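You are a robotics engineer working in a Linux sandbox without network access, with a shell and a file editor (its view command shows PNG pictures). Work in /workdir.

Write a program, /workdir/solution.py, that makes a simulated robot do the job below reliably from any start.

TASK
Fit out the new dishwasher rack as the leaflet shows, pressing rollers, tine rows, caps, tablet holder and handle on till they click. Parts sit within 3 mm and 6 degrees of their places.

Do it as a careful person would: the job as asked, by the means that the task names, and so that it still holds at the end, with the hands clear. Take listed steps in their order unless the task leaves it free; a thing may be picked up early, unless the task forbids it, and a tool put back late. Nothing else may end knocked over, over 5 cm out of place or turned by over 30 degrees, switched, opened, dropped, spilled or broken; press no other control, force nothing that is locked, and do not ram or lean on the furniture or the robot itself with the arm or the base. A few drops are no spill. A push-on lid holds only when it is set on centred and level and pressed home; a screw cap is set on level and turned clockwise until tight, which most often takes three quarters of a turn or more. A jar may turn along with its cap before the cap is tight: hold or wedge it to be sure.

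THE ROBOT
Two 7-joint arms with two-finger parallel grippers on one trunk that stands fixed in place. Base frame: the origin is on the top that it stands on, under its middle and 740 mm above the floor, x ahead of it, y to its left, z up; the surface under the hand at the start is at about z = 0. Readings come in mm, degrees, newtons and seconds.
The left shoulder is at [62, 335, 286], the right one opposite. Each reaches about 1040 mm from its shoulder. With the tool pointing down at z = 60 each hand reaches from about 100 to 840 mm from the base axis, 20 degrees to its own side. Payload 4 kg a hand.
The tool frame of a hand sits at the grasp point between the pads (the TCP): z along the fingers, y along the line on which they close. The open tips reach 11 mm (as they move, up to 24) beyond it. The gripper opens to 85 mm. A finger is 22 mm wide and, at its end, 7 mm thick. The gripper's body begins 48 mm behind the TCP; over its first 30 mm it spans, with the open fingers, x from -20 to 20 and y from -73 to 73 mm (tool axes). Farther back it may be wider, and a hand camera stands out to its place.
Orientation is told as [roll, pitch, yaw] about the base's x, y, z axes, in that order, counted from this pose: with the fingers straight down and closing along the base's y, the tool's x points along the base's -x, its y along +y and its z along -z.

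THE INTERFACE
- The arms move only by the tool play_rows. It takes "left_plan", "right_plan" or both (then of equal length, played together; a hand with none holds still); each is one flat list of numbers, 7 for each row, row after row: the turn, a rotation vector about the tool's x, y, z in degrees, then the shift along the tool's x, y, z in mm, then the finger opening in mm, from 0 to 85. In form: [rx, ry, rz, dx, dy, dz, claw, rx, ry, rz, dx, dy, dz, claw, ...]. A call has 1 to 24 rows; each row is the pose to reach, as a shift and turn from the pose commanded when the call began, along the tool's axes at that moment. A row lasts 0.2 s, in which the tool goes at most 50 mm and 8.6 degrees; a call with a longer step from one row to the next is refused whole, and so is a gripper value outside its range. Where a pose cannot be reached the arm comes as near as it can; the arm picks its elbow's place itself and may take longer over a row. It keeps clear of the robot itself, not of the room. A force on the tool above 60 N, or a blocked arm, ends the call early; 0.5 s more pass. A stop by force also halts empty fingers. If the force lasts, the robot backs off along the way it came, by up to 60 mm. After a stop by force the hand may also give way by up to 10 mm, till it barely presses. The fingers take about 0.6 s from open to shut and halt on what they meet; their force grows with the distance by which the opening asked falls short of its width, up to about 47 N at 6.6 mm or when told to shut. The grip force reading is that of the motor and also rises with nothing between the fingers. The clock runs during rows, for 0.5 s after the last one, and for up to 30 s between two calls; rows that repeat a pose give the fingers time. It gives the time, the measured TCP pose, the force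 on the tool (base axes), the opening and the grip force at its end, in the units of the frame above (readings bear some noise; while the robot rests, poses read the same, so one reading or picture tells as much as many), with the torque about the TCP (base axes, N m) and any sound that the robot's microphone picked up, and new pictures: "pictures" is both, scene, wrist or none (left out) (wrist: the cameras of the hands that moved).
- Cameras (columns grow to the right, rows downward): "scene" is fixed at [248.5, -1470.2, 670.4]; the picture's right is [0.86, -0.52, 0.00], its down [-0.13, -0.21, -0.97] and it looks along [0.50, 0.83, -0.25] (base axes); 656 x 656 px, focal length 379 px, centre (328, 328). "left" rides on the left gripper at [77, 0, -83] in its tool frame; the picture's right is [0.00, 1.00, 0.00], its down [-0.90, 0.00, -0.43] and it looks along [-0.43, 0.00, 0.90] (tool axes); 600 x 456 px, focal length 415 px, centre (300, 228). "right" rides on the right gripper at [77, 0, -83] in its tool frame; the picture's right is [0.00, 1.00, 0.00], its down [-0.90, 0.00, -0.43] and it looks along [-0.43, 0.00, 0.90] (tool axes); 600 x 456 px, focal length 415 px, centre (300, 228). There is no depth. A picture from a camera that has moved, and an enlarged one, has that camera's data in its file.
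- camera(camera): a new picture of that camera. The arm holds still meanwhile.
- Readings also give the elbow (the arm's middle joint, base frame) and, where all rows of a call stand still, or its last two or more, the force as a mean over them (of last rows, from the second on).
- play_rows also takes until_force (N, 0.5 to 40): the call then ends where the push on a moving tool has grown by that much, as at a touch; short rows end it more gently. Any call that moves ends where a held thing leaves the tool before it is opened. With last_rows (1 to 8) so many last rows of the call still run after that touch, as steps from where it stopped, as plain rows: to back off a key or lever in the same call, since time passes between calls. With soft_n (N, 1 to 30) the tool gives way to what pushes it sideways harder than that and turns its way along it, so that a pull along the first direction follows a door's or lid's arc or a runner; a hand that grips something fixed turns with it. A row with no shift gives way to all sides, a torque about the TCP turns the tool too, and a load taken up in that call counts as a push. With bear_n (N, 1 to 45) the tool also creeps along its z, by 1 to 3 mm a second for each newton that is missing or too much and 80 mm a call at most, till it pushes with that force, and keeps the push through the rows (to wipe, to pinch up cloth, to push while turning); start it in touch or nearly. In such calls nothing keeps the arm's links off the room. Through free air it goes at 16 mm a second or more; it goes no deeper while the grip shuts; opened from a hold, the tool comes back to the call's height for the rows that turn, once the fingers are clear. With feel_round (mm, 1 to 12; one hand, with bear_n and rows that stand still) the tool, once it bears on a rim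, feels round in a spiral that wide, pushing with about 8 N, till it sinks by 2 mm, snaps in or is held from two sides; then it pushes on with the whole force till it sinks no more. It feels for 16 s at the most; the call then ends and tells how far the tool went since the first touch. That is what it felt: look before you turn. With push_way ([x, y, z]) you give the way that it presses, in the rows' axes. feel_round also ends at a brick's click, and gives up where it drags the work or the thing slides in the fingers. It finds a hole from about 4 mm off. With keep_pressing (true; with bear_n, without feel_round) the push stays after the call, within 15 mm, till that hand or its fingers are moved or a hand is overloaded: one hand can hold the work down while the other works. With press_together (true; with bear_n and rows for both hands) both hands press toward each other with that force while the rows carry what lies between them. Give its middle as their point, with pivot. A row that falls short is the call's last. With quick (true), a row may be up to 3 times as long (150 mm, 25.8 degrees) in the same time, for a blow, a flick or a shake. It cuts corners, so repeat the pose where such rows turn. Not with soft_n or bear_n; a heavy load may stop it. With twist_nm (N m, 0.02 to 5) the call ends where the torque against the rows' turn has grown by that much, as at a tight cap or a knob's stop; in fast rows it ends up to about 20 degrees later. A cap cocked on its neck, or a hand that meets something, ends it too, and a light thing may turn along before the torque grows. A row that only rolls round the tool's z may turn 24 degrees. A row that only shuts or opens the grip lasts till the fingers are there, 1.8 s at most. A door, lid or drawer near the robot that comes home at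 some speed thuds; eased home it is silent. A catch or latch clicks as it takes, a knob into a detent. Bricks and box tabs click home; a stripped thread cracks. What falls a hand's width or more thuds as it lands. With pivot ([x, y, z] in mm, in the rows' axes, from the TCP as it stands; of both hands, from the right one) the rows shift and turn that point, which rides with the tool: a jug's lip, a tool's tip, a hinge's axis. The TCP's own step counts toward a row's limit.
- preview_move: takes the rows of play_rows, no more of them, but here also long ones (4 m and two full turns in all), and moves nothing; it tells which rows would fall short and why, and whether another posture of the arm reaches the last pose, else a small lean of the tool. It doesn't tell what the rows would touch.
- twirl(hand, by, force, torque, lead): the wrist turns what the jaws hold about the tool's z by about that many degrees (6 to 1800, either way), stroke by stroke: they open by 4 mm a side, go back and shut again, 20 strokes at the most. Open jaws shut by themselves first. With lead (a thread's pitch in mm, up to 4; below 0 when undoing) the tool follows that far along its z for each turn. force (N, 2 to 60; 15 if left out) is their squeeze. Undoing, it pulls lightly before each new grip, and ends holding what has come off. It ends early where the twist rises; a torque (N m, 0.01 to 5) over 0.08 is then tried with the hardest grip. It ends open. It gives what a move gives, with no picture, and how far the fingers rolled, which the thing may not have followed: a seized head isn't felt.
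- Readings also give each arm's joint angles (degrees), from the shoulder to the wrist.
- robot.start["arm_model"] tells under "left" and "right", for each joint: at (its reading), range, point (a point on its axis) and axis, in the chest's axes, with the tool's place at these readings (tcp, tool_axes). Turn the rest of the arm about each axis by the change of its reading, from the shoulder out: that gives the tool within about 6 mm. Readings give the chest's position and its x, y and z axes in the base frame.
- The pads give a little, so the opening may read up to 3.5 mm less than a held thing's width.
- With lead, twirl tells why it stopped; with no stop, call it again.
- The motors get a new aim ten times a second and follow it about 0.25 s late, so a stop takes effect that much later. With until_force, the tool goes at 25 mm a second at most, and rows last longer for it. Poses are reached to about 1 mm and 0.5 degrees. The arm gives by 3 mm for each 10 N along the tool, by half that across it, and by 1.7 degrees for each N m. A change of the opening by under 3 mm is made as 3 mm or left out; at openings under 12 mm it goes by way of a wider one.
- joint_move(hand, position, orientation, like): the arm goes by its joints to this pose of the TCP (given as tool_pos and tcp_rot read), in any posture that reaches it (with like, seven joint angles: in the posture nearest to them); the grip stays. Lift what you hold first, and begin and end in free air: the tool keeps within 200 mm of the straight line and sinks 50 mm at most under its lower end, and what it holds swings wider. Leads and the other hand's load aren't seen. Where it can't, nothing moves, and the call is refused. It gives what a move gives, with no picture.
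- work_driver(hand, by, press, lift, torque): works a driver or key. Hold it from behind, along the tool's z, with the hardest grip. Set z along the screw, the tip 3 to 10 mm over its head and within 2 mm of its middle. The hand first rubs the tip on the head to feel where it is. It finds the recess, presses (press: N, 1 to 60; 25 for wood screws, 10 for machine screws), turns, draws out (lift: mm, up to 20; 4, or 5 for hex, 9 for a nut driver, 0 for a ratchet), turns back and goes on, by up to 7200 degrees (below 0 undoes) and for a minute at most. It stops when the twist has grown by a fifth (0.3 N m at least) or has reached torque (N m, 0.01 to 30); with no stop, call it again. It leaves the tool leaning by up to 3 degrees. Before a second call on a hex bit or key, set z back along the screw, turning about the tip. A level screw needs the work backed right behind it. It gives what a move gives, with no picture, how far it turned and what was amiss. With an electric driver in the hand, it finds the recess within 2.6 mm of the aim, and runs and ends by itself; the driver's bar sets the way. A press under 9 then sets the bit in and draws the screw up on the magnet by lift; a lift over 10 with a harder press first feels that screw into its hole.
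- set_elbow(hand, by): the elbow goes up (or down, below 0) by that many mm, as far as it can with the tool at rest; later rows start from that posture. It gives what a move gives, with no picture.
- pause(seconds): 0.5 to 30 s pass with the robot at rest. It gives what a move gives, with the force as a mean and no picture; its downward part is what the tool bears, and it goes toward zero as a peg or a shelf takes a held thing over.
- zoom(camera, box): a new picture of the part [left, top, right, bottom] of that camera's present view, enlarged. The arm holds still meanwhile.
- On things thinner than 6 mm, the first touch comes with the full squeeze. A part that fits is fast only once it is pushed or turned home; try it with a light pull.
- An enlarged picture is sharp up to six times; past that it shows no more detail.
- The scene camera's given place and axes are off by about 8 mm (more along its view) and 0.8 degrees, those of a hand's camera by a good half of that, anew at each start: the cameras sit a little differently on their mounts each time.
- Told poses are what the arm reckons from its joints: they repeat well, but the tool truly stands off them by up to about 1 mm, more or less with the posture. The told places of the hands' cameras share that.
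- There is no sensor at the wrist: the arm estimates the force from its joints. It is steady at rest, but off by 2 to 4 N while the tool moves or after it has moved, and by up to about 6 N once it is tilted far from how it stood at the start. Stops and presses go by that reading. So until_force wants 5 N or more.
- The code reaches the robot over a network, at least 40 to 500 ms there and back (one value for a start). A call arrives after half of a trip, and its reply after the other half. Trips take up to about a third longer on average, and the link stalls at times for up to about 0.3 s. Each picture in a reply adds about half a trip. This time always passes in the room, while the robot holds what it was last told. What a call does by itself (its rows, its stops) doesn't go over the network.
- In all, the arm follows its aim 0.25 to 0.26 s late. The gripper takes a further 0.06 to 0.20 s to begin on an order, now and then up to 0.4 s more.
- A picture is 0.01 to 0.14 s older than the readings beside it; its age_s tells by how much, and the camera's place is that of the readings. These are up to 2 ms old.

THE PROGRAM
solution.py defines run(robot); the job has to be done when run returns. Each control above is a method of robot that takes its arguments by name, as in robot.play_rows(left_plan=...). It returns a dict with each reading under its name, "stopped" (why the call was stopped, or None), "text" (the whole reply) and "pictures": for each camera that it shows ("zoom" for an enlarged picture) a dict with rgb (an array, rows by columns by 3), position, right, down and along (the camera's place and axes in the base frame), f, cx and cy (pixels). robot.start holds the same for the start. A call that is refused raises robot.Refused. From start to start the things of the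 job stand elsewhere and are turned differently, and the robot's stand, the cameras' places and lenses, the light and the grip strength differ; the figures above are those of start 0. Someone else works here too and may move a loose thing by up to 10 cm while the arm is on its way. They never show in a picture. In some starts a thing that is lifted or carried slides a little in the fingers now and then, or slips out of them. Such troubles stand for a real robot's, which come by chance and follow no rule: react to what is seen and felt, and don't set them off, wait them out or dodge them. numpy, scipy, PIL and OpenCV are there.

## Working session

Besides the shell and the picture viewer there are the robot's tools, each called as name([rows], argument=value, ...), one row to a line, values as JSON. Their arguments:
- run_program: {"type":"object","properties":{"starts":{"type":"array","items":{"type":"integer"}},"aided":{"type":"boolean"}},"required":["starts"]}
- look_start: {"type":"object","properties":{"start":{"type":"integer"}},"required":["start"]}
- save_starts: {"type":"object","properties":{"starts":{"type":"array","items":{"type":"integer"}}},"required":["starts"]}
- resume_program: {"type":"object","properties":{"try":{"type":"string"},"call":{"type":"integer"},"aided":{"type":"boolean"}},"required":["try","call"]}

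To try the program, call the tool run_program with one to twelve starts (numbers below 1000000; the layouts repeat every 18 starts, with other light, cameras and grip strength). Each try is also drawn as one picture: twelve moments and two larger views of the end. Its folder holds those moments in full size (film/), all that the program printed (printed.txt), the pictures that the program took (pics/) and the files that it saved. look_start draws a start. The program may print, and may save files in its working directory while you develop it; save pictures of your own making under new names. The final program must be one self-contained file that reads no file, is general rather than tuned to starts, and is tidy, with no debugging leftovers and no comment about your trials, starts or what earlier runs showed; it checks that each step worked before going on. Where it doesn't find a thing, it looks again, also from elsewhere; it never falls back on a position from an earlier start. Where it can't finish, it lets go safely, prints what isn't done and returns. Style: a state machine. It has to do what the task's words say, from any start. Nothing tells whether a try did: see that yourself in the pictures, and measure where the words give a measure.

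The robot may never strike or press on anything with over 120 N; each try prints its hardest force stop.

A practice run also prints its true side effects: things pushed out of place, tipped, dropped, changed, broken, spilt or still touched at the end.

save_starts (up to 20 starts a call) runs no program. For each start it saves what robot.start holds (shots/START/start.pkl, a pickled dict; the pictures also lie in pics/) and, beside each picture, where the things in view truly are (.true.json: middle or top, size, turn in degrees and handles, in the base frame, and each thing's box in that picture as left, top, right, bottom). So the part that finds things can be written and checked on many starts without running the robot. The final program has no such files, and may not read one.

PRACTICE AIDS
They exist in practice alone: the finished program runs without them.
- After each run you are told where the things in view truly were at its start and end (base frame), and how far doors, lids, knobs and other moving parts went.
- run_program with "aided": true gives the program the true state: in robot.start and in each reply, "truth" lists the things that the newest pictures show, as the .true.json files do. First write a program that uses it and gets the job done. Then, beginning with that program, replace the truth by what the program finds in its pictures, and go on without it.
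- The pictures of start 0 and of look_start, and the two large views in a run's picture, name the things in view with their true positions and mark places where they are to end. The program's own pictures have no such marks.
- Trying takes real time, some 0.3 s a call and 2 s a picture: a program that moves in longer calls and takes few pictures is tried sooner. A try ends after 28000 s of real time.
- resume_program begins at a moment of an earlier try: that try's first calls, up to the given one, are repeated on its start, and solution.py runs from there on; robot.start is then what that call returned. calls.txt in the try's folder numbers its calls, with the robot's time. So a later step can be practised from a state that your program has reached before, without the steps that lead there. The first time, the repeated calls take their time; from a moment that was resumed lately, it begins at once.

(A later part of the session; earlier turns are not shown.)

```bash
cd /workdir && ls -la . src dev data | head -120 && wc -l src/*.py && cat src/10_geometry.py
```

```text
.:
total 64
drwxr-xr-x  9 agent agent  4096 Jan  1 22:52 .
drwxr-xr-x 22 root  root   4096 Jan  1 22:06 ..
drwxr-xr-x  2 agent agent  4096 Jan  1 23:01 data
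drwxr-xr-x  2 agent agent  4096 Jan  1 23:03 dev
drwxr-xr-x  2 agent agent  4096 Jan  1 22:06 pics
drwxr-xr-x 30 agent agent  4096 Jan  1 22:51 runs
drwxr-xr-x 20 agent agent  4096 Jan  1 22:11 shots
-rw-r--r--  1 agent agent 26887 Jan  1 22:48 solution.py
drwxr-xr-x  2 agent agent  4096 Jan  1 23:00 src
drwxr-xr-x  3 agent agent  4096 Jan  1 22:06 start0

data:
total 101528
drwxr-xr-x 2 agent agent    4096 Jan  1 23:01 .
drwxr-xr-x 9 agent agent    4096 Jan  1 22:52 ..
-rw-r--r-- 1 agent agent    2049 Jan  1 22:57 big0.pkl
-rw-r--r-- 1 agent agent    2049 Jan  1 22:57 big1.pkl
-rw-r--r-- 1 agent agent    2049 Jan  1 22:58 big10.pkl
-rw-r--r-- 1 agent agent    2049 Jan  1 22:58 big11.pkl
-rw-r--r-- 1 agent agent    2049 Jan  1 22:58 big12.pkl
-rw-r--r-- 1 agent agent    2049 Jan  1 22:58 big13.pkl
-rw-r--r-- 1 agent agent    2049 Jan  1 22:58 big14.pkl
-rw-r--r-- 1 agent agent    2049 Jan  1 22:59 big15.pkl
-rw-r--r-- 1 agent agent    2049 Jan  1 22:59 big16.pkl
-rw-r--r-- 1 agent agent    2049 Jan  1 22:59 big17.pkl
-rw-r--r-- 1 agent agent    2049 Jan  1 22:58 big2.pkl
-rw-r--r-- 1 agent agent    2049 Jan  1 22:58 big3.pkl
-rw-r--r-- 1 agent agent    2049 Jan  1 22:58 big4.pkl
-rw-r--r-- 1 agent agent    2049 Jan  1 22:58 big5.pkl
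-rw-r--r-- 1 agent agent    2049 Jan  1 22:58 big6.pkl
-rw-r--r-- 1 agent agent    2049 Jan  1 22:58 big7.pkl
-rw-r--r-- 1 agent agent    2049 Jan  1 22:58 big8.pkl
-rw-r--r-- 1 agent agent    2049 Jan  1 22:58 big9.pkl
-rw-r--r-- 1 agent agent    3157 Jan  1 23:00 parts0.pkl
-rw-r--r-- 1 agent agent    3157 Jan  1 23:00 parts1.pkl
-rw-r--r-- 1 agent agent    3157 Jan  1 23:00 parts10.pkl
-rw-r--r-- 1 agent agent    3157 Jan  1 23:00 parts11.pkl
-rw-r--r-- 1 agent agent    3321 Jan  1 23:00 parts12.pkl
-rw-r--r-- 1 agent agent    3157 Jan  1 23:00 parts13.pkl
-rw-r--r-- 1 agent agent    3157 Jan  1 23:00 parts14.pkl
-rw-r--r-- 1 agent agent    3157 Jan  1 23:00 parts15.pkl
-rw-r--r-- 1 agent agent    3321 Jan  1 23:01 parts16.pkl
-rw-r--r-- 1 agent agent    3157 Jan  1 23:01 parts17.pkl
-rw-r--r-- 1 agent agent    3157 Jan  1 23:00 parts2.pkl
-rw-r--r-- 1 agent agent    3157 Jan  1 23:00 parts3.pkl
-rw-r--r-- 1 agent agent    3157 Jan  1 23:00 parts4.pkl
-rw-r--r-- 1 agent agent    3157 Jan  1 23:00 parts5.pkl
-rw-r--r-- 1 agent agent    3157 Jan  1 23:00 parts6.pkl
-rw-r--r-- 1 agent agent    3157 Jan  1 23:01 parts7.pkl
-rw-r--r-- 1 agent agent    3157 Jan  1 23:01 parts8.pkl
-rw-r--r-- 1 agent agent    3157 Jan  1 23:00 parts9.pkl
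-rw-r--r-- 1 agent agent 5764121 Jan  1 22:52 survey0.pkl
-rw-r--r-- 1 agent agent 5764121 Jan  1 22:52 survey1.pkl
-rw-r--r-- 1 agent agent 5764121 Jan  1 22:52 survey10.pkl
-rw-r--r-- 1 agent agent 5764121 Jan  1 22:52 survey11.pkl
-rw-r--r-- 1 agent agent 5764121 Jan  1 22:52 survey12.pkl
-rw-r--r-- 1 agent agent 5764121 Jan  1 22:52 survey13.pkl
-rw-r--r-- 1 agent agent 5764111 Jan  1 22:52 survey14.pkl
-rw-r--r-- 1 agent agent 5764121 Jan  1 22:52 survey15.pkl
-rw-r--r-- 1 agent agent 5764121 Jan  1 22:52 survey16.pkl
-rw-r--r-- 1 agent agent 5764115 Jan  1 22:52 survey17.pkl
-rw-r--r-- 1 agent agent 5764121 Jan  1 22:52 survey2.pkl
-rw-r--r-- 1 agent agent 5764111 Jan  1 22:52 survey3.pkl
-rw-r--r-- 1 agent agent 5764121 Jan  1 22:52 survey4.pkl
-rw-r--r-- 1 agent agent 5764121 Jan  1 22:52 survey5.pkl
-rw-r--r-- 1 agent agent 5764121 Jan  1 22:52 survey6.pkl
-rw-r--r-- 1 agent agent 5764129 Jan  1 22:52 survey7.pkl
-rw-r--r-- 1 agent agent 5764121 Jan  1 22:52 survey8.pkl
-rw-r--r-- 1 agent agent 5764121 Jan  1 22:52 survey9.pkl

dev:
total 112
drwxr-xr-x 2 agent agent 4096 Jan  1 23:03 .
drwxr-xr-x 9 agent agent 4096 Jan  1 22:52 ..
-rw-r--r-- 1 agent agent 3900 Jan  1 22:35 arm0.py
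-rw-r--r-- 1 agent agent 5425 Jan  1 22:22 base.py
-rw-r--r-- 1 agent agent 1209 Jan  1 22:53 c1.py
-rw-r--r-- 1 agent agent 2830 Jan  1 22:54 c2.py
-rw-r--r-- 1 agent agent 1092 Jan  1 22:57 d1.py
-rw-r--r-- 1 agent agent  777 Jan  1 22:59 d2.py
-rw-r--r-- 1 agent agent 1087 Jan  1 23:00 d3.py
-rw-r--r-- 1 agent agent 1190 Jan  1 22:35 e1.py
-rw-r--r-- 1 agent agent 3163 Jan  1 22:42 e2.py
-rw-r--r-- 1 agent agent 1885 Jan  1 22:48 e3.py
-rw-r--r-- 1 agent agent 4701 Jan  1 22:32 f1.py
-rw-r--r-- 1 agent agent  649 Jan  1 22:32 f2.py
-rw-r--r-- 1 agent agent 2837 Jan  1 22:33 f3.py
-rw-r--r-- 1 agent agent 2343 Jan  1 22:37 f4.py
-rw-r--r-- 1 agent agent 1207 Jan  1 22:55 g1.py
-rw-r--r-- 1 agent agent  268 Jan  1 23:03 k1.py
-rw-r--r-- 1 agent agent  842 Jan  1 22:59 lib.py
-rw-r--r-- 1 agent agent 3480 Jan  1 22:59 shapefit.py
-rw-r--r-- 1 agent agent 4305 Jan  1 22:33 shapes_p.py
-rw-r--r-- 1 agent agent  745 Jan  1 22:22 t1.py
-rw-r--r-- 1 agent agent 1579 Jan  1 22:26 t2.py
-rw-r--r-- 1 agent agent 2234 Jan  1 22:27 t3.py
-rw-r--r-- 1 agent agent 1469 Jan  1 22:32 util.py

src:
total 72
drwxr-xr-x 2 agent agent  4096 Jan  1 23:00 .
drwxr-xr-x 9 agent agent  4096 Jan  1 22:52 ..
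-rw-r--r-- 1 agent agent 11291 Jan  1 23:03 10_geometry.py
-rw-r--r-- 1 agent agent  6923 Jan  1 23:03 20_models.py
-rw-r--r-- 1 agent agent 13967 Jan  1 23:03 30_vision.py
-rw-r--r-- 1 agent agent  3158 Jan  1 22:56 35_finding.py
-rw-r--r-- 1 agent agent  7480 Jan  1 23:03 38_kinds.py
-rw-r--r-- 1 agent agent  5175 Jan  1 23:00 40_scene.py
-rw-r--r-- 1 agent agent  4351 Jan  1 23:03 50_arm.py
  252 src/10_geometry.py
  189 src/20_models.py
  273 src/30_vision.py
   67 src/35_finding.py
  136 src/38_kinds.py
   96 src/40_scene.py
   91 src/50_arm.py
 1104 total
"""Fits out a dishwasher rack with the left arm, as a state machine.

The hand camera finds the rack and the parts by matching their outlines to models of them. A grasp
planner turns each part upright, sets it on its pegs and presses it home, in the leaflet's order.
Lengths are in mm, angles in degrees, forces in N; a pose is a 4 x 4 matrix.
"""
import copy
import functools
import itertools
import math

import cv2
import numpy as np
from scipy.spatial.transform import Rotation

X, Y, Z = np.eye(3)


# ---------------------------------------------------------------- geometry

def unit(v):
    v = np.asarray(v, float)
    return v / np.maximum(np.linalg.norm(v, axis=-1, keepdims=True), 1e-9)


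def norm(v):
    return float(np.linalg.norm(v))


def turn(axis, degrees=None):
    """The rotation about an axis; without an angle, the axis is a rotation vector in radians."""
    v = np.asarray(axis, float) if degrees is None else unit(axis) * math.radians(degrees)
    return cv2.Rodrigues(v)[0]


def turn_vector(rotation):
    return Rotation.from_matrix(rotation).as_rotvec()


def angle_between(a, b):
    return math.degrees(math.acos(np.clip(unit(a) @ unit(b), -1, 1)))


def turn_onto(a, b):
    """The shortest rotation that takes direction a to direction b."""
    axis = np.cross(a, b)
    if norm(axis) < 1e-6:
        axis = frame_along(a)[:, 0]
    return turn(axis, angle_between(a, b))


def frame_along(axis):
    z = unit(axis)
    x = unit(np.cross(Y if abs(z[1]) < 0.9 else Z, z))
    return np.column_stack([x, np.cross(z, x), z])


def pose(position=(0, 0, 0), rotation=None):
    m = np.eye(4)
    m[:3, 3] = position
    if rotation is not None:
        m[:3, :3] = rotation
    return m


def inverse(m):
    return pose(-m[:3, :3].T @ m[:3, 3], m[:3, :3].T)


def apply(m, points):
    return np.asarray(points, float) @ m[:3, :3].T + m[:3, 3]


def placed(poses, points):
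    """The points as each of many poses puts them."""
    return points @ poses[:, :3, :3].transpose(0, 2, 1).astype(np.float32) + poses[:, None, :3, 3].astype(np.float32)


def shifted(m, by):
    return pose(by) @ m


def nudged(m, step):
    """A pose after a shift and a turn about its own origin, both along the outer frame's axes."""
    return pose(m[:3, 3] + step[:3], turn(step[3:]) @ m[:3, :3])


def difference(a, b):
    """The step that takes pose b to pose a."""
    return np.r_[a[:3, 3] - b[:3, 3], turn_vector(a[:3, :3] @ b[:3, :3].T)]


def apart(a, b):
    """The distance and the angle between two poses."""
    step = difference(a, b)
    return norm(step[:3]), math.degrees(norm(step[3:]))


def heading(v):
    return math.degrees(math.atan2(v[1], v[0]))


def spaced(low, high, spacing, least=1):
    n = max(least, round((high - low) / spacing))
    return low + (np.arange(n) + 0.5) * (high - low) / n


class Shape:
    """A rigid thing made of boxes and turned pieces, with points along each edge that a camera may see."""

    def __init__(self, colour, spacing=2.0):
        self.colour, self.spacing = colour, spacing
        self.solids, self.steps, self.edges, self.marks = [], [], [], []

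    def add_solid(self, is_round, centre, axes, half):
        self.solids.append((is_round, centre, axes, half))
        self.steps.append(1.5 * self.spacing)

    def add_edge(self, points, tangent, face_a, face_b, radius=0.0, side=0.0):
        rows = np.zeros((len(points), 15))
        rows[:, 0:3], rows[:, 3:6], rows[:, 6:9], rows[:, 9:12] = points, tangent, face_a, face_b
        rows[:, 12:] = radius, side, len(self.solids) - 1
        self.edges.append(rows)

    def box(self, centre, size, bevel=0.0, axes=np.eye(3), corner=None):
        """A box; its edges are rounded by bevel, those along its z by corner."""
        centre, half = np.asarray(centre, float), np.asarray(size, float) / 2
        corner = bevel if corner is None else corner
        self.add_solid(False, centre, axes, half)
        for k in range(3):
            i, j = (k + 1) % 3, (k + 2) % 3
            radius, inset = (corner, bevel) if k == 2 else (bevel, corner)
            along = spaced(inset - half[k], half[k] - inset, self.spacing)
            for si, sj in itertools.product((-1, 1), repeat=2):
                a, b = si * axes[:, i], sj * axes[:, j]
                middle = centre + a * (half[i] - radius) + b * (half[j] - radius)
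                self.add_edge(middle + along[:, None] * axes[:, k], axes[:, k], a, b, radius)

    def circle(self, centre, axis, radius, face_a=(0, 1), face_b=(0, 1)):
        """A round edge; its faces' normals are given by their radial and axial parts."""
        axes = frame_along(axis)
        a = spaced(0, 2 * math.pi, self.spacing / radius, 12)
        out = np.outer(np.cos(a), axes[:, 0]) + np.outer(np.sin(a), axes[:, 1])
        faces = [f[0] * out + f[1] * axes[:, 2] for f in (face_a, face_b)]
        self.add_edge(np.asarray(centre) + radius * out, np.cross(axes[:, 2], out), *faces)

    def rod(self, start, end, radius):
        start, end = np.asarray(start, float), np.asarray(end, float)
        length, axis = norm(end - start), unit(end - start)
        self.add_solid(True, (start + end) / 2, frame_along(axis), np.array([radius, radius, length / 2]))
        self.flanks(start, axis, 0, length, radius)

    def flanks(self, start, axis, low, high, radius):
        points = start + spaced(low, high, self.spacing, 3)[:, None] * axis
        for side in (-1, 1):
            self.add_edge(points, axis, 0, 0, radius, side)

    def post(self, foot, radius, height, chamfer=0.0, axis=Z, foot_chamfer=0.0):
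        """A cylinder, with a chamfer at its head and at its foot."""
        foot = np.asarray(foot, float)
        self.add_solid(True, foot + axis * height / 2, frame_along(axis), np.array([radius, radius, height / 2]))
        self.flanks(foot, axis, foot_chamfer, height - chamfer, radius)
        for end, way, cut in ((foot, -axis, foot_chamfer), (foot + axis * height, axis, chamfer)):
            if cut:
                self.circle(end - way * cut, way, radius, (1, 0), (0.7071, 0.7071))
                self.circle(end, way, radius - cut, (0.7071, 0.7071), (0, 1))
            else:
                self.circle(end, way, radius, (1, 0), (0, 1))

    def mark(self, centre, normal, radius):
        """A hole in a face, which looks darker than the face round it."""
        self.marks.append((np.asarray(centre, float), np.asarray(normal, float), radius))

    def finish(self, blocks=None):
        """Ends the building; blocks is a shape that stands for this one as an obstacle."""
        table = np.vstack(self.edges)
        self.point, self.tangent, self.face_a, self.face_b = (table[:, k:k + 3] for k in (0, 3, 6, 9))
        self.radius, self.side, self.piece = table[:, 12], table[:, 13], table[:, 14].astype(int)
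        self.round, self.centre, self.axes, self.half = (np.array(v) for v in zip(*self.solids))
        self.skin = np.vstack([self.surface(k) for k in range(len(self.solids))])
        self.corners = np.array([self.hull(k) for k in range(len(self.solids))])
        self.blocks = self.corners if blocks is None else blocks.finish().corners
        self.middle = (self.skin.min(0) + self.skin.max(0)) / 2
        self.reach = np.linalg.norm(self.skin - self.middle, axis=1).max()
        return self

    def hull(self, k):
        """Thirty-two points that span one piece."""
        a = spaced(0, 2 * math.pi, math.pi / 8)
        ring = np.column_stack([np.cos(a), np.sin(a)])
        ring = ring if self.round[k] else np.sign(ring)
        points = np.vstack([np.column_stack([ring, np.full(16, z)]) for z in (-1, 1)])
        return (points * self.half[k]) @ self.axes[k].T + self.centre[k]

    def surface(self, k):
        """Points all over one piece."""
        half, step = self.half[k], self.steps[k]
        ticks = [np.linspace(-h, h, max(2, round(2 * h / step) + 1)) for h in half]
        if self.round[k]:
            a = spaced(0, 2 * math.pi, step / half[0], 6)
            ring = np.column_stack([np.cos(a), np.sin(a), 0 * a]) * half[0]
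            points = [ring + z * Z for z in ticks[2]]
            points += [ring * r / half[0] + z * Z for r in np.arange(half[0] - step, 0, -step) for z in ticks[2][[0, -1]]]
            points = np.vstack(points)
        else:
            points = np.stack(np.meshgrid(*ticks), -1).reshape(-1, 3)
            points = points[(np.abs(points) > half - 1e-6).any(1)]
        return points @ self.axes[k].T + self.centre[k]

    def distance(self, points):
        """How far points lie outside the shape; below zero inside."""
        local = np.abs((points[None] - self.centre[:, None]) @ self.axes)
        local[self.round, :, 0] = np.hypot(local[self.round, :, 0], local[self.round, :, 1])
        local[self.round, :, 1] = -1e3
        over = local - self.half[:, None]
        return (np.linalg.norm(np.maximum(over, 0), axis=2) + np.minimum(over.max(2), 0)).min(0)

    def entries(self, eye, points, shrink=0.0):
        """Where the rays from the eye enter each piece, with 1 at the points and infinity for a miss."""
        o = ((eye - self.centre)[:, None] @ self.axes).astype(np.float32)
        d = (points - eye).astype(np.float32)[None] @ self.axes.astype(np.float32)
        d[np.abs(d) < 1e-6] = 1e-6
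        half = (self.half[:, None] - shrink).astype(np.float32)
        middle, wide = -o / d, np.abs(half / d)
        near, far = middle - wide, middle + wide
        if self.round.any():
            ro, rd = o[self.round], d[self.round]
            a = rd[..., 0] ** 2 + rd[..., 1] ** 2
            middle = -(ro[..., 0] * rd[..., 0] + ro[..., 1] * rd[..., 1]) / a
            miss = (ro[..., 0] + middle * rd[..., 0]) ** 2 + (ro[..., 1] + middle * rd[..., 1]) ** 2
            wide = (half[self.round][..., 0] ** 2 - miss) / a
            wide = np.sign(wide) * np.sqrt(np.abs(wide))
            near[self.round, :, 0], far[self.round, :, 0] = middle - wide, middle + wide
        near = np.maximum(np.maximum(near[..., 0], near[..., 1]), near[..., 2])
        far = np.minimum(np.minimum(far[..., 0], far[..., 1]), far[..., 2])
        return np.where((near < far) & (far > 0), near, np.inf)

    def edge_points(self, eye, which=slice(None)):
        """The edge points as seen from the eye: places, outward directions, on a silhouette, on a crease."""
        point, tangent, radius = self.point[which], self.tangent[which], self.radius[which]
        face_a, face_b, side = self.face_a[which], self.face_b[which], self.side[which]
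        ray = eye - point
        across = ray - (ray * tangent).sum(1)[:, None] * tangent
        sine = np.minimum(radius / np.maximum(np.linalg.norm(across, axis=1), 1e-6), 1)[:, None]
        across = unit(across)
        out, between = np.cross(tangent, across), unit(face_a + face_b)
        out *= np.where(side != 0, side, np.where((out * between).sum(1) < 0, -1, 1))[:, None]
        sees_a, sees_b = (ray * face_a).sum(1) > radius, (ray * face_b).sum(1) > radius
        silhouette = (sees_a != sees_b) | (side != 0)
        crease = sees_a & sees_b & (radius < 1.3)
        offset = np.where(silhouette[:, None], np.sqrt(1 - sine ** 2) * out + sine * across, between)
        return point + radius[:, None] * offset, out, silhouette, crease
```

```bash
cd /workdir && cat src/20_models.py src/30_vision.py
```

```text
# ---------------------------------------------------------------- what the things look like

ROLLER_PEGS = [(x, y, 10) for x in (-152, 152) for y in (-66, 66)]
ROW_PLACES = [(-45, y, 10) for y in (-66, -22, 22, 66)]
PRONG_TOPS = [(-122 + 34 * k, 104, 88) for k in range(6)]
CUP_PEG, POCKET, HANDLE_PLACE = (92, -62, 10), (92, 36, 10), (0, -105, 52)
TRAY_SIZE, TRAY_FLOOR, TRAY_RIM, TRAY_WALL = np.array([248.0, 308.0]), 4.0, 10.0, 4.0
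LEAFLET_SIZE, LEAFLET_LEAN = (410.0, 294.0), 26.0
BENCH_AXES = turn(Z, 45)
BENCH_LOW, BENCH_HIGH = np.array([0.0, -350.0]), np.array([1300.0, 330.0])


def rack_shape():
    s = Shape("grey", 4.0)
    for x in (-107, 17):
        s.box((x, 0, 4.9), (13.7, 208, 9.8))
        for _, y, z in ROW_PLACES:
            s.post((x, y, z), 4, 9, 1)
    for x, y, z in ROLLER_PEGS:
        inner, outer = (126, 160) if x > 0 else (-113.8, -160)
        s.box(((inner + outer) / 2, y, 5), (abs(outer - inner), 14, 10))
        s.post((x, y, z), 4, 10, 1)
    s.box((93, 0, 5), (66, 208, 10))
    s.post(CUP_PEG, 5, 8, 1)
    s.box((0, -105, 48), (90, 14, 8))
    for side in (-1, 1):
        s.box((POCKET[0] + side * 30.85, POCKET[1], 14), (3.2, 108.4, 8))
        s.box((POCKET[0], POCKET[1] + side * 52.6, 14), (58.5, 3.2, 8))
        s.post(np.add(HANDLE_PLACE, side * 34 * X), 4, 9, 1)
        s.rod((-126, side * 104, 48), (126, side * 104, 48), 2.1)
        s.rod((side * 132, -98, 48), (side * 132, 98, 48), 2.1)
    for x, y, z in PRONG_TOPS:
        s.post((x, y, 48), 3, z - 48, 0.8)
    for y in (-88, -44, 0, 44, 88):
        s.rod((-122, y, 5.6), (60, y, 5.6), 1.7)
    for x in (-77.6, -44.6, -11.6, 45.2):
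        s.rod((x, -96, 5.6), (x, 96, 5.6), 1.7)
    blocks = copy.deepcopy(s)
    for side in (-1, 1):
        blocks.box((0, side * 101, 25), (266, 10, 50))
        blocks.box((side * 128.5, 0, 25), (11, 210, 50))
    return s.finish(blocks)


def tray_shape():
    s = Shape("green", 8.0)
    s.box((0, 0, TRAY_RIM / 2), (*TRAY_SIZE, TRAY_RIM), 2.5, corner=11)
    blocks = Shape("green", 40.0)
    blocks.box((0, 0, TRAY_FLOOR / 2), (*TRAY_SIZE, TRAY_FLOOR))
    for side in (-1, 1):
        x, y = side * (TRAY_SIZE - TRAY_WALL) / 2
        blocks.box((x, 0, TRAY_RIM / 2), (TRAY_WALL, TRAY_SIZE[1], TRAY_RIM))
        blocks.box((0, y, TRAY_RIM / 2), (TRAY_SIZE[0], TRAY_WALL, TRAY_RIM))
    return s.finish(blocks)


def leaflet_shape():
    """The board, which leans back from its foot along the x axis, toward y."""
    s = Shape("white", 12.0)
    axes = turn(X, -LEAFLET_LEAN)
    s.box(axes @ (0, 1.5, LEAFLET_SIZE[1] / 2), (LEAFLET_SIZE[0], 3, LEAFLET_SIZE[1]), axes=axes)
    blocks = Shape("white", 60.0)
    for _, y, z in spaced(0, LEAFLET_SIZE[1] + 10, 15)[:, None] * axes[:, 2]:
        blocks.box((0, y + 52, z / 2), (LEAFLET_SIZE[0] + 10, 120, z))
    return s.finish(blocks)


def robot_feet_shape():
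    s = Shape("white", 12.0)
    s.post((60, 330, 0), 50, 340)
    s.post((60, -330, 0), 50, 340)
    s.post((0, 0, 0), 70, 170)
    return s.finish()


def roller_shape():
    s = Shape("black", 1.5)
    s.post((0, 0, 7), 8.5, 26, 2)
    for side in (-1, 1):
        s.post((-7, side * 22, 12), 12, 14, 0.8, X, 0.8)
        s.box((0, side * 10, 13.5), (7, 6, 9))
    return s.finish()


def row_shape():
    s = Shape("white", 2.0)
    s.box((0, 0, 6.5), (112, 14, 13), 0.8)
    s.box((0, 0, 23.25), (26, 12, 24.5), 1.2)
    for side in (-1, 1):
        s.post((side * 62, 0, 0), 8.5, 15, 2)
        s.mark((side * 62, 0, 0), -Z, 5.0)
        for x, z in ((26, 13), (44, 13), (62, 14.9)):
            s.post((side * x, 0, z), 2.25, 52 - z, 0.7)
    return s.finish()


def cap_shape():
    s = Shape("red", 1.5)
    s.post((0, 0, 0), 7, 19, 2)
    s.mark((0, 0, 0), -Z, 4.0)
    return s.finish()


def cup_shape():
    s = Shape("orange", 2.0)
    s.post((0, 0, 0), 19, 27.7)
    s.circle((0, 0, 27.7), Z, 15.6)
    s.mark((0, 0, 27.7), Z, 15.6)
    return s.finish()


def basket_shape():
    s = Shape("blue", 3.0)
    s.box((0, 0, 31), (56, 100, 62), 0.8, corner=4)
    s.mark((0, 0, 62), Z, 25.0)
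    return s.finish()


def divider_shape():
    s = Shape("yellow", 3.0)
    s.box((0, 0, 27.5), (3, 91, 55), 0.5)
    s.box((0, 0, 27.5), (47, 3, 55), 0.5)
    s.post((0, 0, 53), 8, 29, 2)
    return s.finish()


def handle_shape():
    s = Shape("teal", 2.0)
    s.box((0, 0, 10), (56, 12, 20), 1.2)
    for side in (-1, 1):
        s.post((side * 34, 0, 0), 8.5, 22, 2)
        s.mark((side * 34, 0, 0), -Z, 5.0)
    return s.finish()


OPEN, PAD_WIDTH, PAD_LENGTH, PAD_THICKNESS = 85.0, 22.0, 37.5, 7.3


def finger_tip(gap):
    """How far the fingers reach beyond the TCP: they swing forward as they close."""
    return math.sqrt(57.5 ** 2 - (gap / 2 - 5.6) ** 2) - 34.0


@functools.cache
def gripper_shape(gap, fingers_only=False):
    """The gripper in the tool frame: the pads first, then the fingers' links, the body and the camera."""
    s = Shape("black", 2.5)
    tip, inside = finger_tip(gap), gap / 2

    def link(side, start, end, width, thickness):
        start, end = np.array([0, side * start[0], start[1]]), np.array([0, side * end[0], end[1]])
        along = unit(end - start)
        s.box((start + end) / 2, (width, thickness, norm(end - start)), axes=np.column_stack([X, np.cross(along, X), along]))

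    for side in (-1, 1):
        s.box((0, side * (inside + PAD_THICKNESS / 2), tip - PAD_LENGTH / 2), (PAD_WIDTH, PAD_THICKNESS, PAD_LENGTH))
    for side in (-1, 1):
        link(side, (inside + 5.5, tip - 7.5), (inside + 11, tip - 13.5), 14, 5)
        link(side, (inside + 9.5, tip - 12), (inside + 9.5, tip - 40), 15, 7)
    s.spacing = 7.0
    for side in (-1, 1):
        link(side, (inside + 3, tip - 46), (inside + 31, tip - 47), 28, 15)
        link(side, (inside + 24, tip - 45), (59, -78 - 0.15 * gap), 28, 14)
        link(side, (inside + 8, tip - 41), (13, -82), 38, 12)
    if not fingers_only:
        s.spacing = 12.0
        s.box((0, 0, -76), (42, 60, 58))
        s.box((0, 0, -87), (42, 130, 36))
        s.box((83, 0, -95), (34, 34, 36))
        s.box((-2, 0, -100), (130, 34, 44))
        s.box((55, 0, -148), (46, 60, 24))
        s.rod((0, 0, -98), (0, 0, -300), 46)
    return s.finish()


@functools.cache
def gripper_points(gap):
    """Points on the gripper that stand for it in a test for room; they lie closest near the tips."""
    shape = gripper_shape(gap)
    points = np.vstack([shape.point[shape.piece < 12], *(shape.surface(k) for k in range(12, len(shape.solids)))])
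    middle = shape.point[(shape.piece < 2) & (np.abs(shape.point[:, 1]) < gap / 2 + 0.1)]
    points = np.vstack([points, middle + np.sign(middle[:, 1:2]) * Y * PAD_THICKNESS / 2])
    outside = shape.distance(points) > -1.0
    return points[outside | (points[:, 2] > finger_tip(gap) - 5)].astype(np.float32)


RACK, TRAY, LEAFLET, ROBOT_FEET = rack_shape(), tray_shape(), leaflet_shape(), robot_feet_shape()


# ---------------------------------------------------------------- seeing

def ramp(v, low, high):
    return np.clip((v - low) / (high - low), 0, 1)


# For each colour: the ranges of log(red / green), log(green / blue) and brightness, each with soft ends.
ANY = (-999, -998, 998, 999)
COLOURS = {
    "grey": ((-0.14, -0.07, 0.06, 0.11), (-0.25, -0.15, 0.03, 0.10), (30, 60, 998, 999)),
    "white": ((-0.13, -0.06, 0.06, 0.10), (-0.12, -0.05, 0.07, 0.13), (70, 125, 998, 999)),
    "black": ((-0.22, -0.12, 0.08, 0.16), (-0.30, -0.18, 0.06, 0.13), (-2, -1, 85, 125)),
    "red": ((0.30, 0.55, 9, 10), (-0.3, -0.15, 0.20, 0.32), ANY),
    "orange": ((0.22, 0.36, 0.95, 1.1), (0.18, 0.30, 9, 10), ANY),
    "yellow": ((-0.15, -0.03, 0.24, 0.34), (0.32, 0.48, 9, 10), ANY),
    "teal": ((-9, -8, -0.40, -0.27), (-0.2, -0.08, 0.12, 0.2), ANY),
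    "blue": (ANY, (-9, -8, -0.28, -0.14), ANY),
    "green": ((-0.42, -0.32, -0.06, 0.0), (0.02, 0.08, 0.3, 0.4), ANY),
    "wood": ((0.02, 0.06, 0.32, 0.40), (0.06, 0.10, 0.42, 0.50), (60, 90, 998, 999)),
}
WOOD = np.array([172.0, 147.0, 118.0])


def likeness(rgb, colour):
    """From 0 to 1, how well each pixel suits a colour."""
    red, green, blue = np.moveaxis(np.log(np.maximum(rgb, 0) + 8), -1, 0)
    suits = 1.0
    for value, (a, b, c, d) in zip((red - green, green - blue, rgb.mean(-1)), COLOURS[colour]):
        suits = suits * np.minimum(ramp(value, a, b), ramp(value, d, c))
    return suits


def on_bench(points):
    local = (points @ BENCH_AXES)[..., :2]
    return ((local > BENCH_LOW) & (local < BENCH_HIGH)).all(-1)


def silhouette(hulls, size):
    """A picture, from 0 to 1, of convex pieces that are given by their pixels."""
    canvas = np.zeros((size[1], size[0]), np.uint8)
    for hull in np.round(np.clip(hulls, -2e4, 2e4) * 16).astype(np.int32):
        cv2.fillConvexPoly(canvas, cv2.convexHull(hull), 1, cv2.LINE_8, 4)
    return canvas.astype(np.float32)


def match_outline(evidence, stencil, blur):
    """At each place, how well the evidence fills the stencil and ends at its border: 1 is best."""
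    kernel = stencil - cv2.GaussianBlur(stencil, (0, 0), blur)
    return cv2.matchTemplate(evidence, kernel / (kernel * stencil).sum(), cv2.TM_CCORR)


class Camera:
    """The hand camera: its pose in the tool frame as told and as measured, its lens's scale and its colour cast."""

    def __init__(self, mount):
        self.told, self.mount = mount, mount
        self.lens, self.cast = 1.0, np.ones(3, np.float32)

    def balance(self, views):
        """Takes the colour cast from the bench's wood."""
        pixels = np.vstack([view.rgb[::4, ::4].reshape(-1, 3) for view in views])
        cast = np.median(pixels[likeness(pixels, "wood") > 0.5], 0) / WOOD
        self.cast = (cast / cast.mean()).astype(np.float32)


def picture_pose(picture):
    axes = np.column_stack([picture["right"], picture["down"], picture["along"]])
    return pose(picture["position"], Rotation.from_matrix(axes).as_matrix())


class View:
    """One picture, with the pose of the tool that it was taken from."""

    def __init__(self, picture, camera, gap):
        self.camera = camera
        self.told = self.tool = picture_pose(picture) @ inverse(camera.told)
        self.rgb = cv2.GaussianBlur(picture["rgb"].astype(np.float32), (0, 0), 0.7)
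        self.focal, self.centre = picture["f"], np.array([picture["cx"], picture["cy"]]) - 0.5
        self.size = np.array(self.rgb.shape[1::-1])
        self.fingers = [Body("fingers", gripper_shape(round(gap), True), np.eye(4), in_hand=True)]

    @property
    def f(self):
        return self.focal * self.camera.lens

    def eye(self):
        return self.tool @ self.camera.mount

    def place(self, body):
        return self.tool @ body.pose if body.in_hand else body.pose

    def project(self, points):
        local = apply(inverse(self.eye()), points)
        depth = np.maximum(local[..., 2], 1.0)
        return local[..., :2] / depth[..., None] * self.f + self.centre, depth

    def inside(self, pixels, border=2):
        return ((pixels > border) & (pixels < self.size - 1 - border)).all(-1)

    def rays(self, pixels):
        flat = (np.asarray(pixels, float) - self.centre) / self.f
        return np.concatenate([flat, np.ones_like(flat[..., :1])], -1) @ self.eye()[:3, :3].T

    def on_level(self, pixels, height):
        """Where the rays through these pixels meet a level plane."""
        rays, origin = self.rays(pixels), self.eye()[:3, 3]
        return origin + rays * ((height - origin[2]) / np.minimum(rays[..., 2:], -1e-3))

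    def colours(self, pixels):
        """The colours, freed of the cast, at a 2-d array of pixels."""
        found = cv2.remap(self.rgb, pixels.astype(np.float32), None, cv2.INTER_LINEAR, borderMode=cv2.BORDER_REPLICATE)
        return found / self.camera.cast

    def suits(self, colour):
        return likeness(self.rgb / self.camera.cast, colour).astype(np.float32)

    def covered(self, bodies, grow=0.0):
        """The pixels that the bodies take up, and those within so many pixels of them."""
        hulls = [self.project(apply(self.place(body), body.shape.corners)) for body in bodies]
        mask = silhouette([h for pixels, depth in hulls for h in pixels[depth.max(1) > 1]] or np.zeros((0, 1, 2)), self.size)
        return cv2.dilate(mask, cv2.getStructuringElement(cv2.MORPH_ELLIPSE, (2 * round(grow) + 1,) * 2)) > 0

    def hidden(self, points, bodies, grow=0.8):
        """Which points lie behind any of the bodies or behind the fingers."""
        origin = self.eye()[:3, 3]
        hidden, rays = np.zeros(len(points), bool), unit(points - origin)
        for body in bodies:
            back = inverse(self.place(body))
            middle = apply(self.place(body), body.shape.middle) - origin
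            near = ~hidden & (np.linalg.norm(np.cross(rays, middle), axis=1) < body.shape.reach + grow)
            if near.any():
                hidden[near] = body.shape.entries(apply(back, origin), apply(back, points[near]), -grow).min(0) < 1
        return hidden


class Body:
    """A shape at a pose, in the base frame or in the hand. A fit holds it near its anchor, by its spread."""

    def __init__(self, kind, shape, where, spread=None, in_hand=False):
        self.kind, self.shape, self.in_hand = kind, shape, in_hand
        self.support = 0.0
        self.expect(where, spread)

    def expect(self, where, spread):
        self.pose = self.anchor = where
        self.spread = None if spread is None else np.r_[spread[:3], np.radians(spread[3:])]

    def middle(self):
        return apply(self.pose, self.shape.middle)

    def skin(self):
        return apply(self.pose, self.shape.skin)

    def distance(self, points):
        return self.shape.distance(apply(inverse(self.pose), points))


class Outline:
    """The edge points of a body that a view shows, and the picture's edges on the lines across them."""

    def __init__(self, view, body, others, reach):
        self.view, self.body, shape, place = view, body, body.shape, view.place(body)
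        eye = apply(inverse(place), view.eye()[:3, 3])
        local, out, rim, crease = shape.edge_points(eye)
        ray = unit(local - eye)
        shown = (rim | crease) & (np.abs((ray * shape.tangent).sum(1)) < 0.95)
        index = np.flatnonzero(shown & view.inside(view.project(apply(place, local))[0], 4))
        entries = shape.entries(eye, local[index], 0.15)
        entries[shape.piece[index], np.arange(len(index))] = np.inf
        index = index[entries.min(0) > 1]
        index = index[~view.hidden(apply(place, local[index]), [b for b in others if b is not body])]
        self.index, self.points = index, apply(place, local[index])
        beside = local[index] + (0.6 + 0.45 * shape.radius[index] * (shape.side[index] == 0))[:, None] * out[index]
        self.outer = rim[index] & np.isinf(shape.entries(eye, beside).min(0))
        self.pixels, depth = view.project(self.points)
        self.scale = view.f / depth
        along, outward = (view.project(apply(place, local[index] + 0.1 * v[index]))[0] - self.pixels
                          for v in (shape.tangent, out))
        self.normal = unit(along[:, ::-1] * [1, -1])
        self.normal *= np.where((self.normal * outward).sum(1) < 0, -1, 1)[:, None]
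        self.pull = (self.normal @ view.eye()[:3, :2].T
                     - ((self.pixels - view.centre) * self.normal).sum(1)[:, None] / view.f * view.eye()[:3, 2])
        self.pull *= self.scale[:, None]
        if len(index):
            self.search(reach)

    def search(self, reach):
        """Finds the likeliest edges on each line: their offsets in pixels and their weights."""
        half = int(min(reach * np.median(self.scale), 90)) + 6
        line = self.pixels[:, None] + np.arange(-half, half + 1)[:, None] * self.normal[:, None]
        aside = 1.3 * self.normal[:, None, ::-1] * [1, -1]
        colour = sum(self.view.colours(line + k * aside) for k in (-1, 0, 1)) / 3
        level = np.sqrt(colour + 6)
        slope = np.zeros(colour.shape[:2])
        slope[:, 1:-1] = np.linalg.norm(level[:, 2:] - level[:, :-2], axis=2)
        own = likeness(colour, self.body.shape.colour)
        inner, beyond = np.roll(own, 2, 1), np.roll(own, -2, 1)
        fitting = np.where(self.outer[:, None], (0.1 + 0.9 * inner) * (1 - 0.8 * beyond), 0.02 + 0.5 * inner * beyond)
        before, after = np.roll(slope, 1, 1), np.roll(slope, -1, 1)
        weight = slope ** 2 / (slope ** 2 + 0.3) * fitting * (slope >= before) * (slope > after)
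        weight[:, :2] = weight[:, -2:] = 0
        weight *= self.view.inside(line, 1)
        offset = np.arange(-half, half + 1) + 0.5 * (after - before) / np.maximum(2 * slope - before - after, 1e-3)
        best = np.argsort(-weight, 1)[:, :5]
        self.offset, self.weight = np.take_along_axis(offset, best, 1), np.take_along_axis(weight, best, 1)

    def motion(self, centre, axes=np.eye(3)):
        """How far each point moves along its line for a step about this centre, along these axes."""
        return np.hstack([self.pull @ axes, np.cross(self.points - centre, self.pull) @ axes])

    def match(self, moved, width):
        """For points moved by so many pixels: the offset of the edge that each is drawn to, and how firmly."""
        width = np.maximum(width * self.scale, 0.8)
        share = self.weight * np.exp(-0.5 * ((self.offset - moved[:, None]) / width[:, None]) ** 2)
        total = share.sum(1)
        return (share * self.offset).sum(1) / (total + 1e-9), total / (total + 0.15) / np.maximum(width, 0.2 * self.scale) ** 2, total


def fit(views, bodies, others=(), reaches=(3.0, 1.2, 0.6), calibrate=False):
    """Moves the bodies till their outlines lie on the pictures' edges, and notes the support that each has.

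    Blur may swell or shrink a whole outline a little, which the fit allows for. With calibrate, the camera's
    mount and lens and the small errors of the arm at each view are found along with the bodies.
    """
    camera = views[0].camera
    mount, size = 6 * len(bodies), 6 * len(bodies) + (7 + 6 * len(views) if calibrate else 0)
    for reach in reaches:
        lines = []
        for v, view in enumerate(views):
            for b, body in enumerate(bodies):
                line = Outline(view, body, [*bodies, *others, *view.fingers], reach)
                if len(line.index) < 6:
                    continue
                rows, eye = np.zeros((len(line.index), size)), view.eye()
                axes = view.tool[:3, :3] if body.in_hand else np.eye(3)
                rows[:, 6 * b:6 * b + 6] = line.motion(view.place(body)[:3, 3], axes)
                if calibrate:
                    rows[:, mount:mount + 6] = -line.motion(eye[:3, 3], view.tool[:3, :3])
                    rows[:, mount + 6 * v + 6:mount + 6 * v + 12] = -line.motion(view.tool[:3, 3])
                    rows[:, -1] = ((line.pixels - view.centre) * line.normal).sum(1)
                lines.append((line, rows))
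        priors = [(difference(body.anchor, body.pose), body.spread) for body in bodies]
        if calibrate:
            priors.append((difference(camera.told, camera.mount), MOUNT_SPREAD))
            priors += [(difference(view.told, view.tool), ARM_SPREAD) for view in views]
            priors.append(([1 - camera.lens], [LENS_SPREAD]))
        home, firmness = np.concatenate([p[0] for p in priors]), np.concatenate([p[1] for p in priors]) ** -2.0
        step = np.zeros(size)
        for width in reach * np.array([0.6, 0.6, 0.45, 0.45, 0.3, 0.3, 0.2, 0.2]):
            normal, right = np.diag(firmness), firmness * home
            for line, rows in lines:
                target, firm, _ = line.match(rows @ step, width)
                firm = firm * min(1.0, 120 / len(firm))
                swell = firm * line.outer / math.sqrt((firm * line.outer).sum() + SWELL_SPREAD ** -2)
                normal = normal + rows.T @ (rows * firm[:, None]) - np.outer(swell @ rows, swell @ rows)
                right = right + rows.T @ (firm * target) - (swell @ rows) * (swell @ target)
            step = np.linalg.solve(normal, right)
        for b, body in enumerate(bodies):
            body.pose = nudged(body.pose, step[6 * b:6 * b + 6])
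            found = [line.match(rows @ step, 0.3)[2][line.outer] for line, rows in lines if line.body is body]
            found = np.concatenate(found + [np.zeros(3)])
            body.support, body.seen = float(np.minimum(found / 0.5, 1).mean()), len(found) - 3
        if calibrate:
            camera.mount, camera.lens = nudged(camera.mount, step[mount:mount + 6]), camera.lens + step[-1]
            for v, view in enumerate(views):
                view.tool = nudged(view.tool, step[mount + 6 * v + 6:mount + 6 * v + 12])


LENS_SPREAD, SWELL_SPREAD = 0.01, 0.4
MOUNT_SPREAD = np.r_[4.0, 4.0, 7.0, np.radians([0.6, 0.6, 0.6])]
ARM_SPREAD = np.r_[0.4, 0.4, 0.4, np.radians([0.06, 0.06, 0.06])]
```

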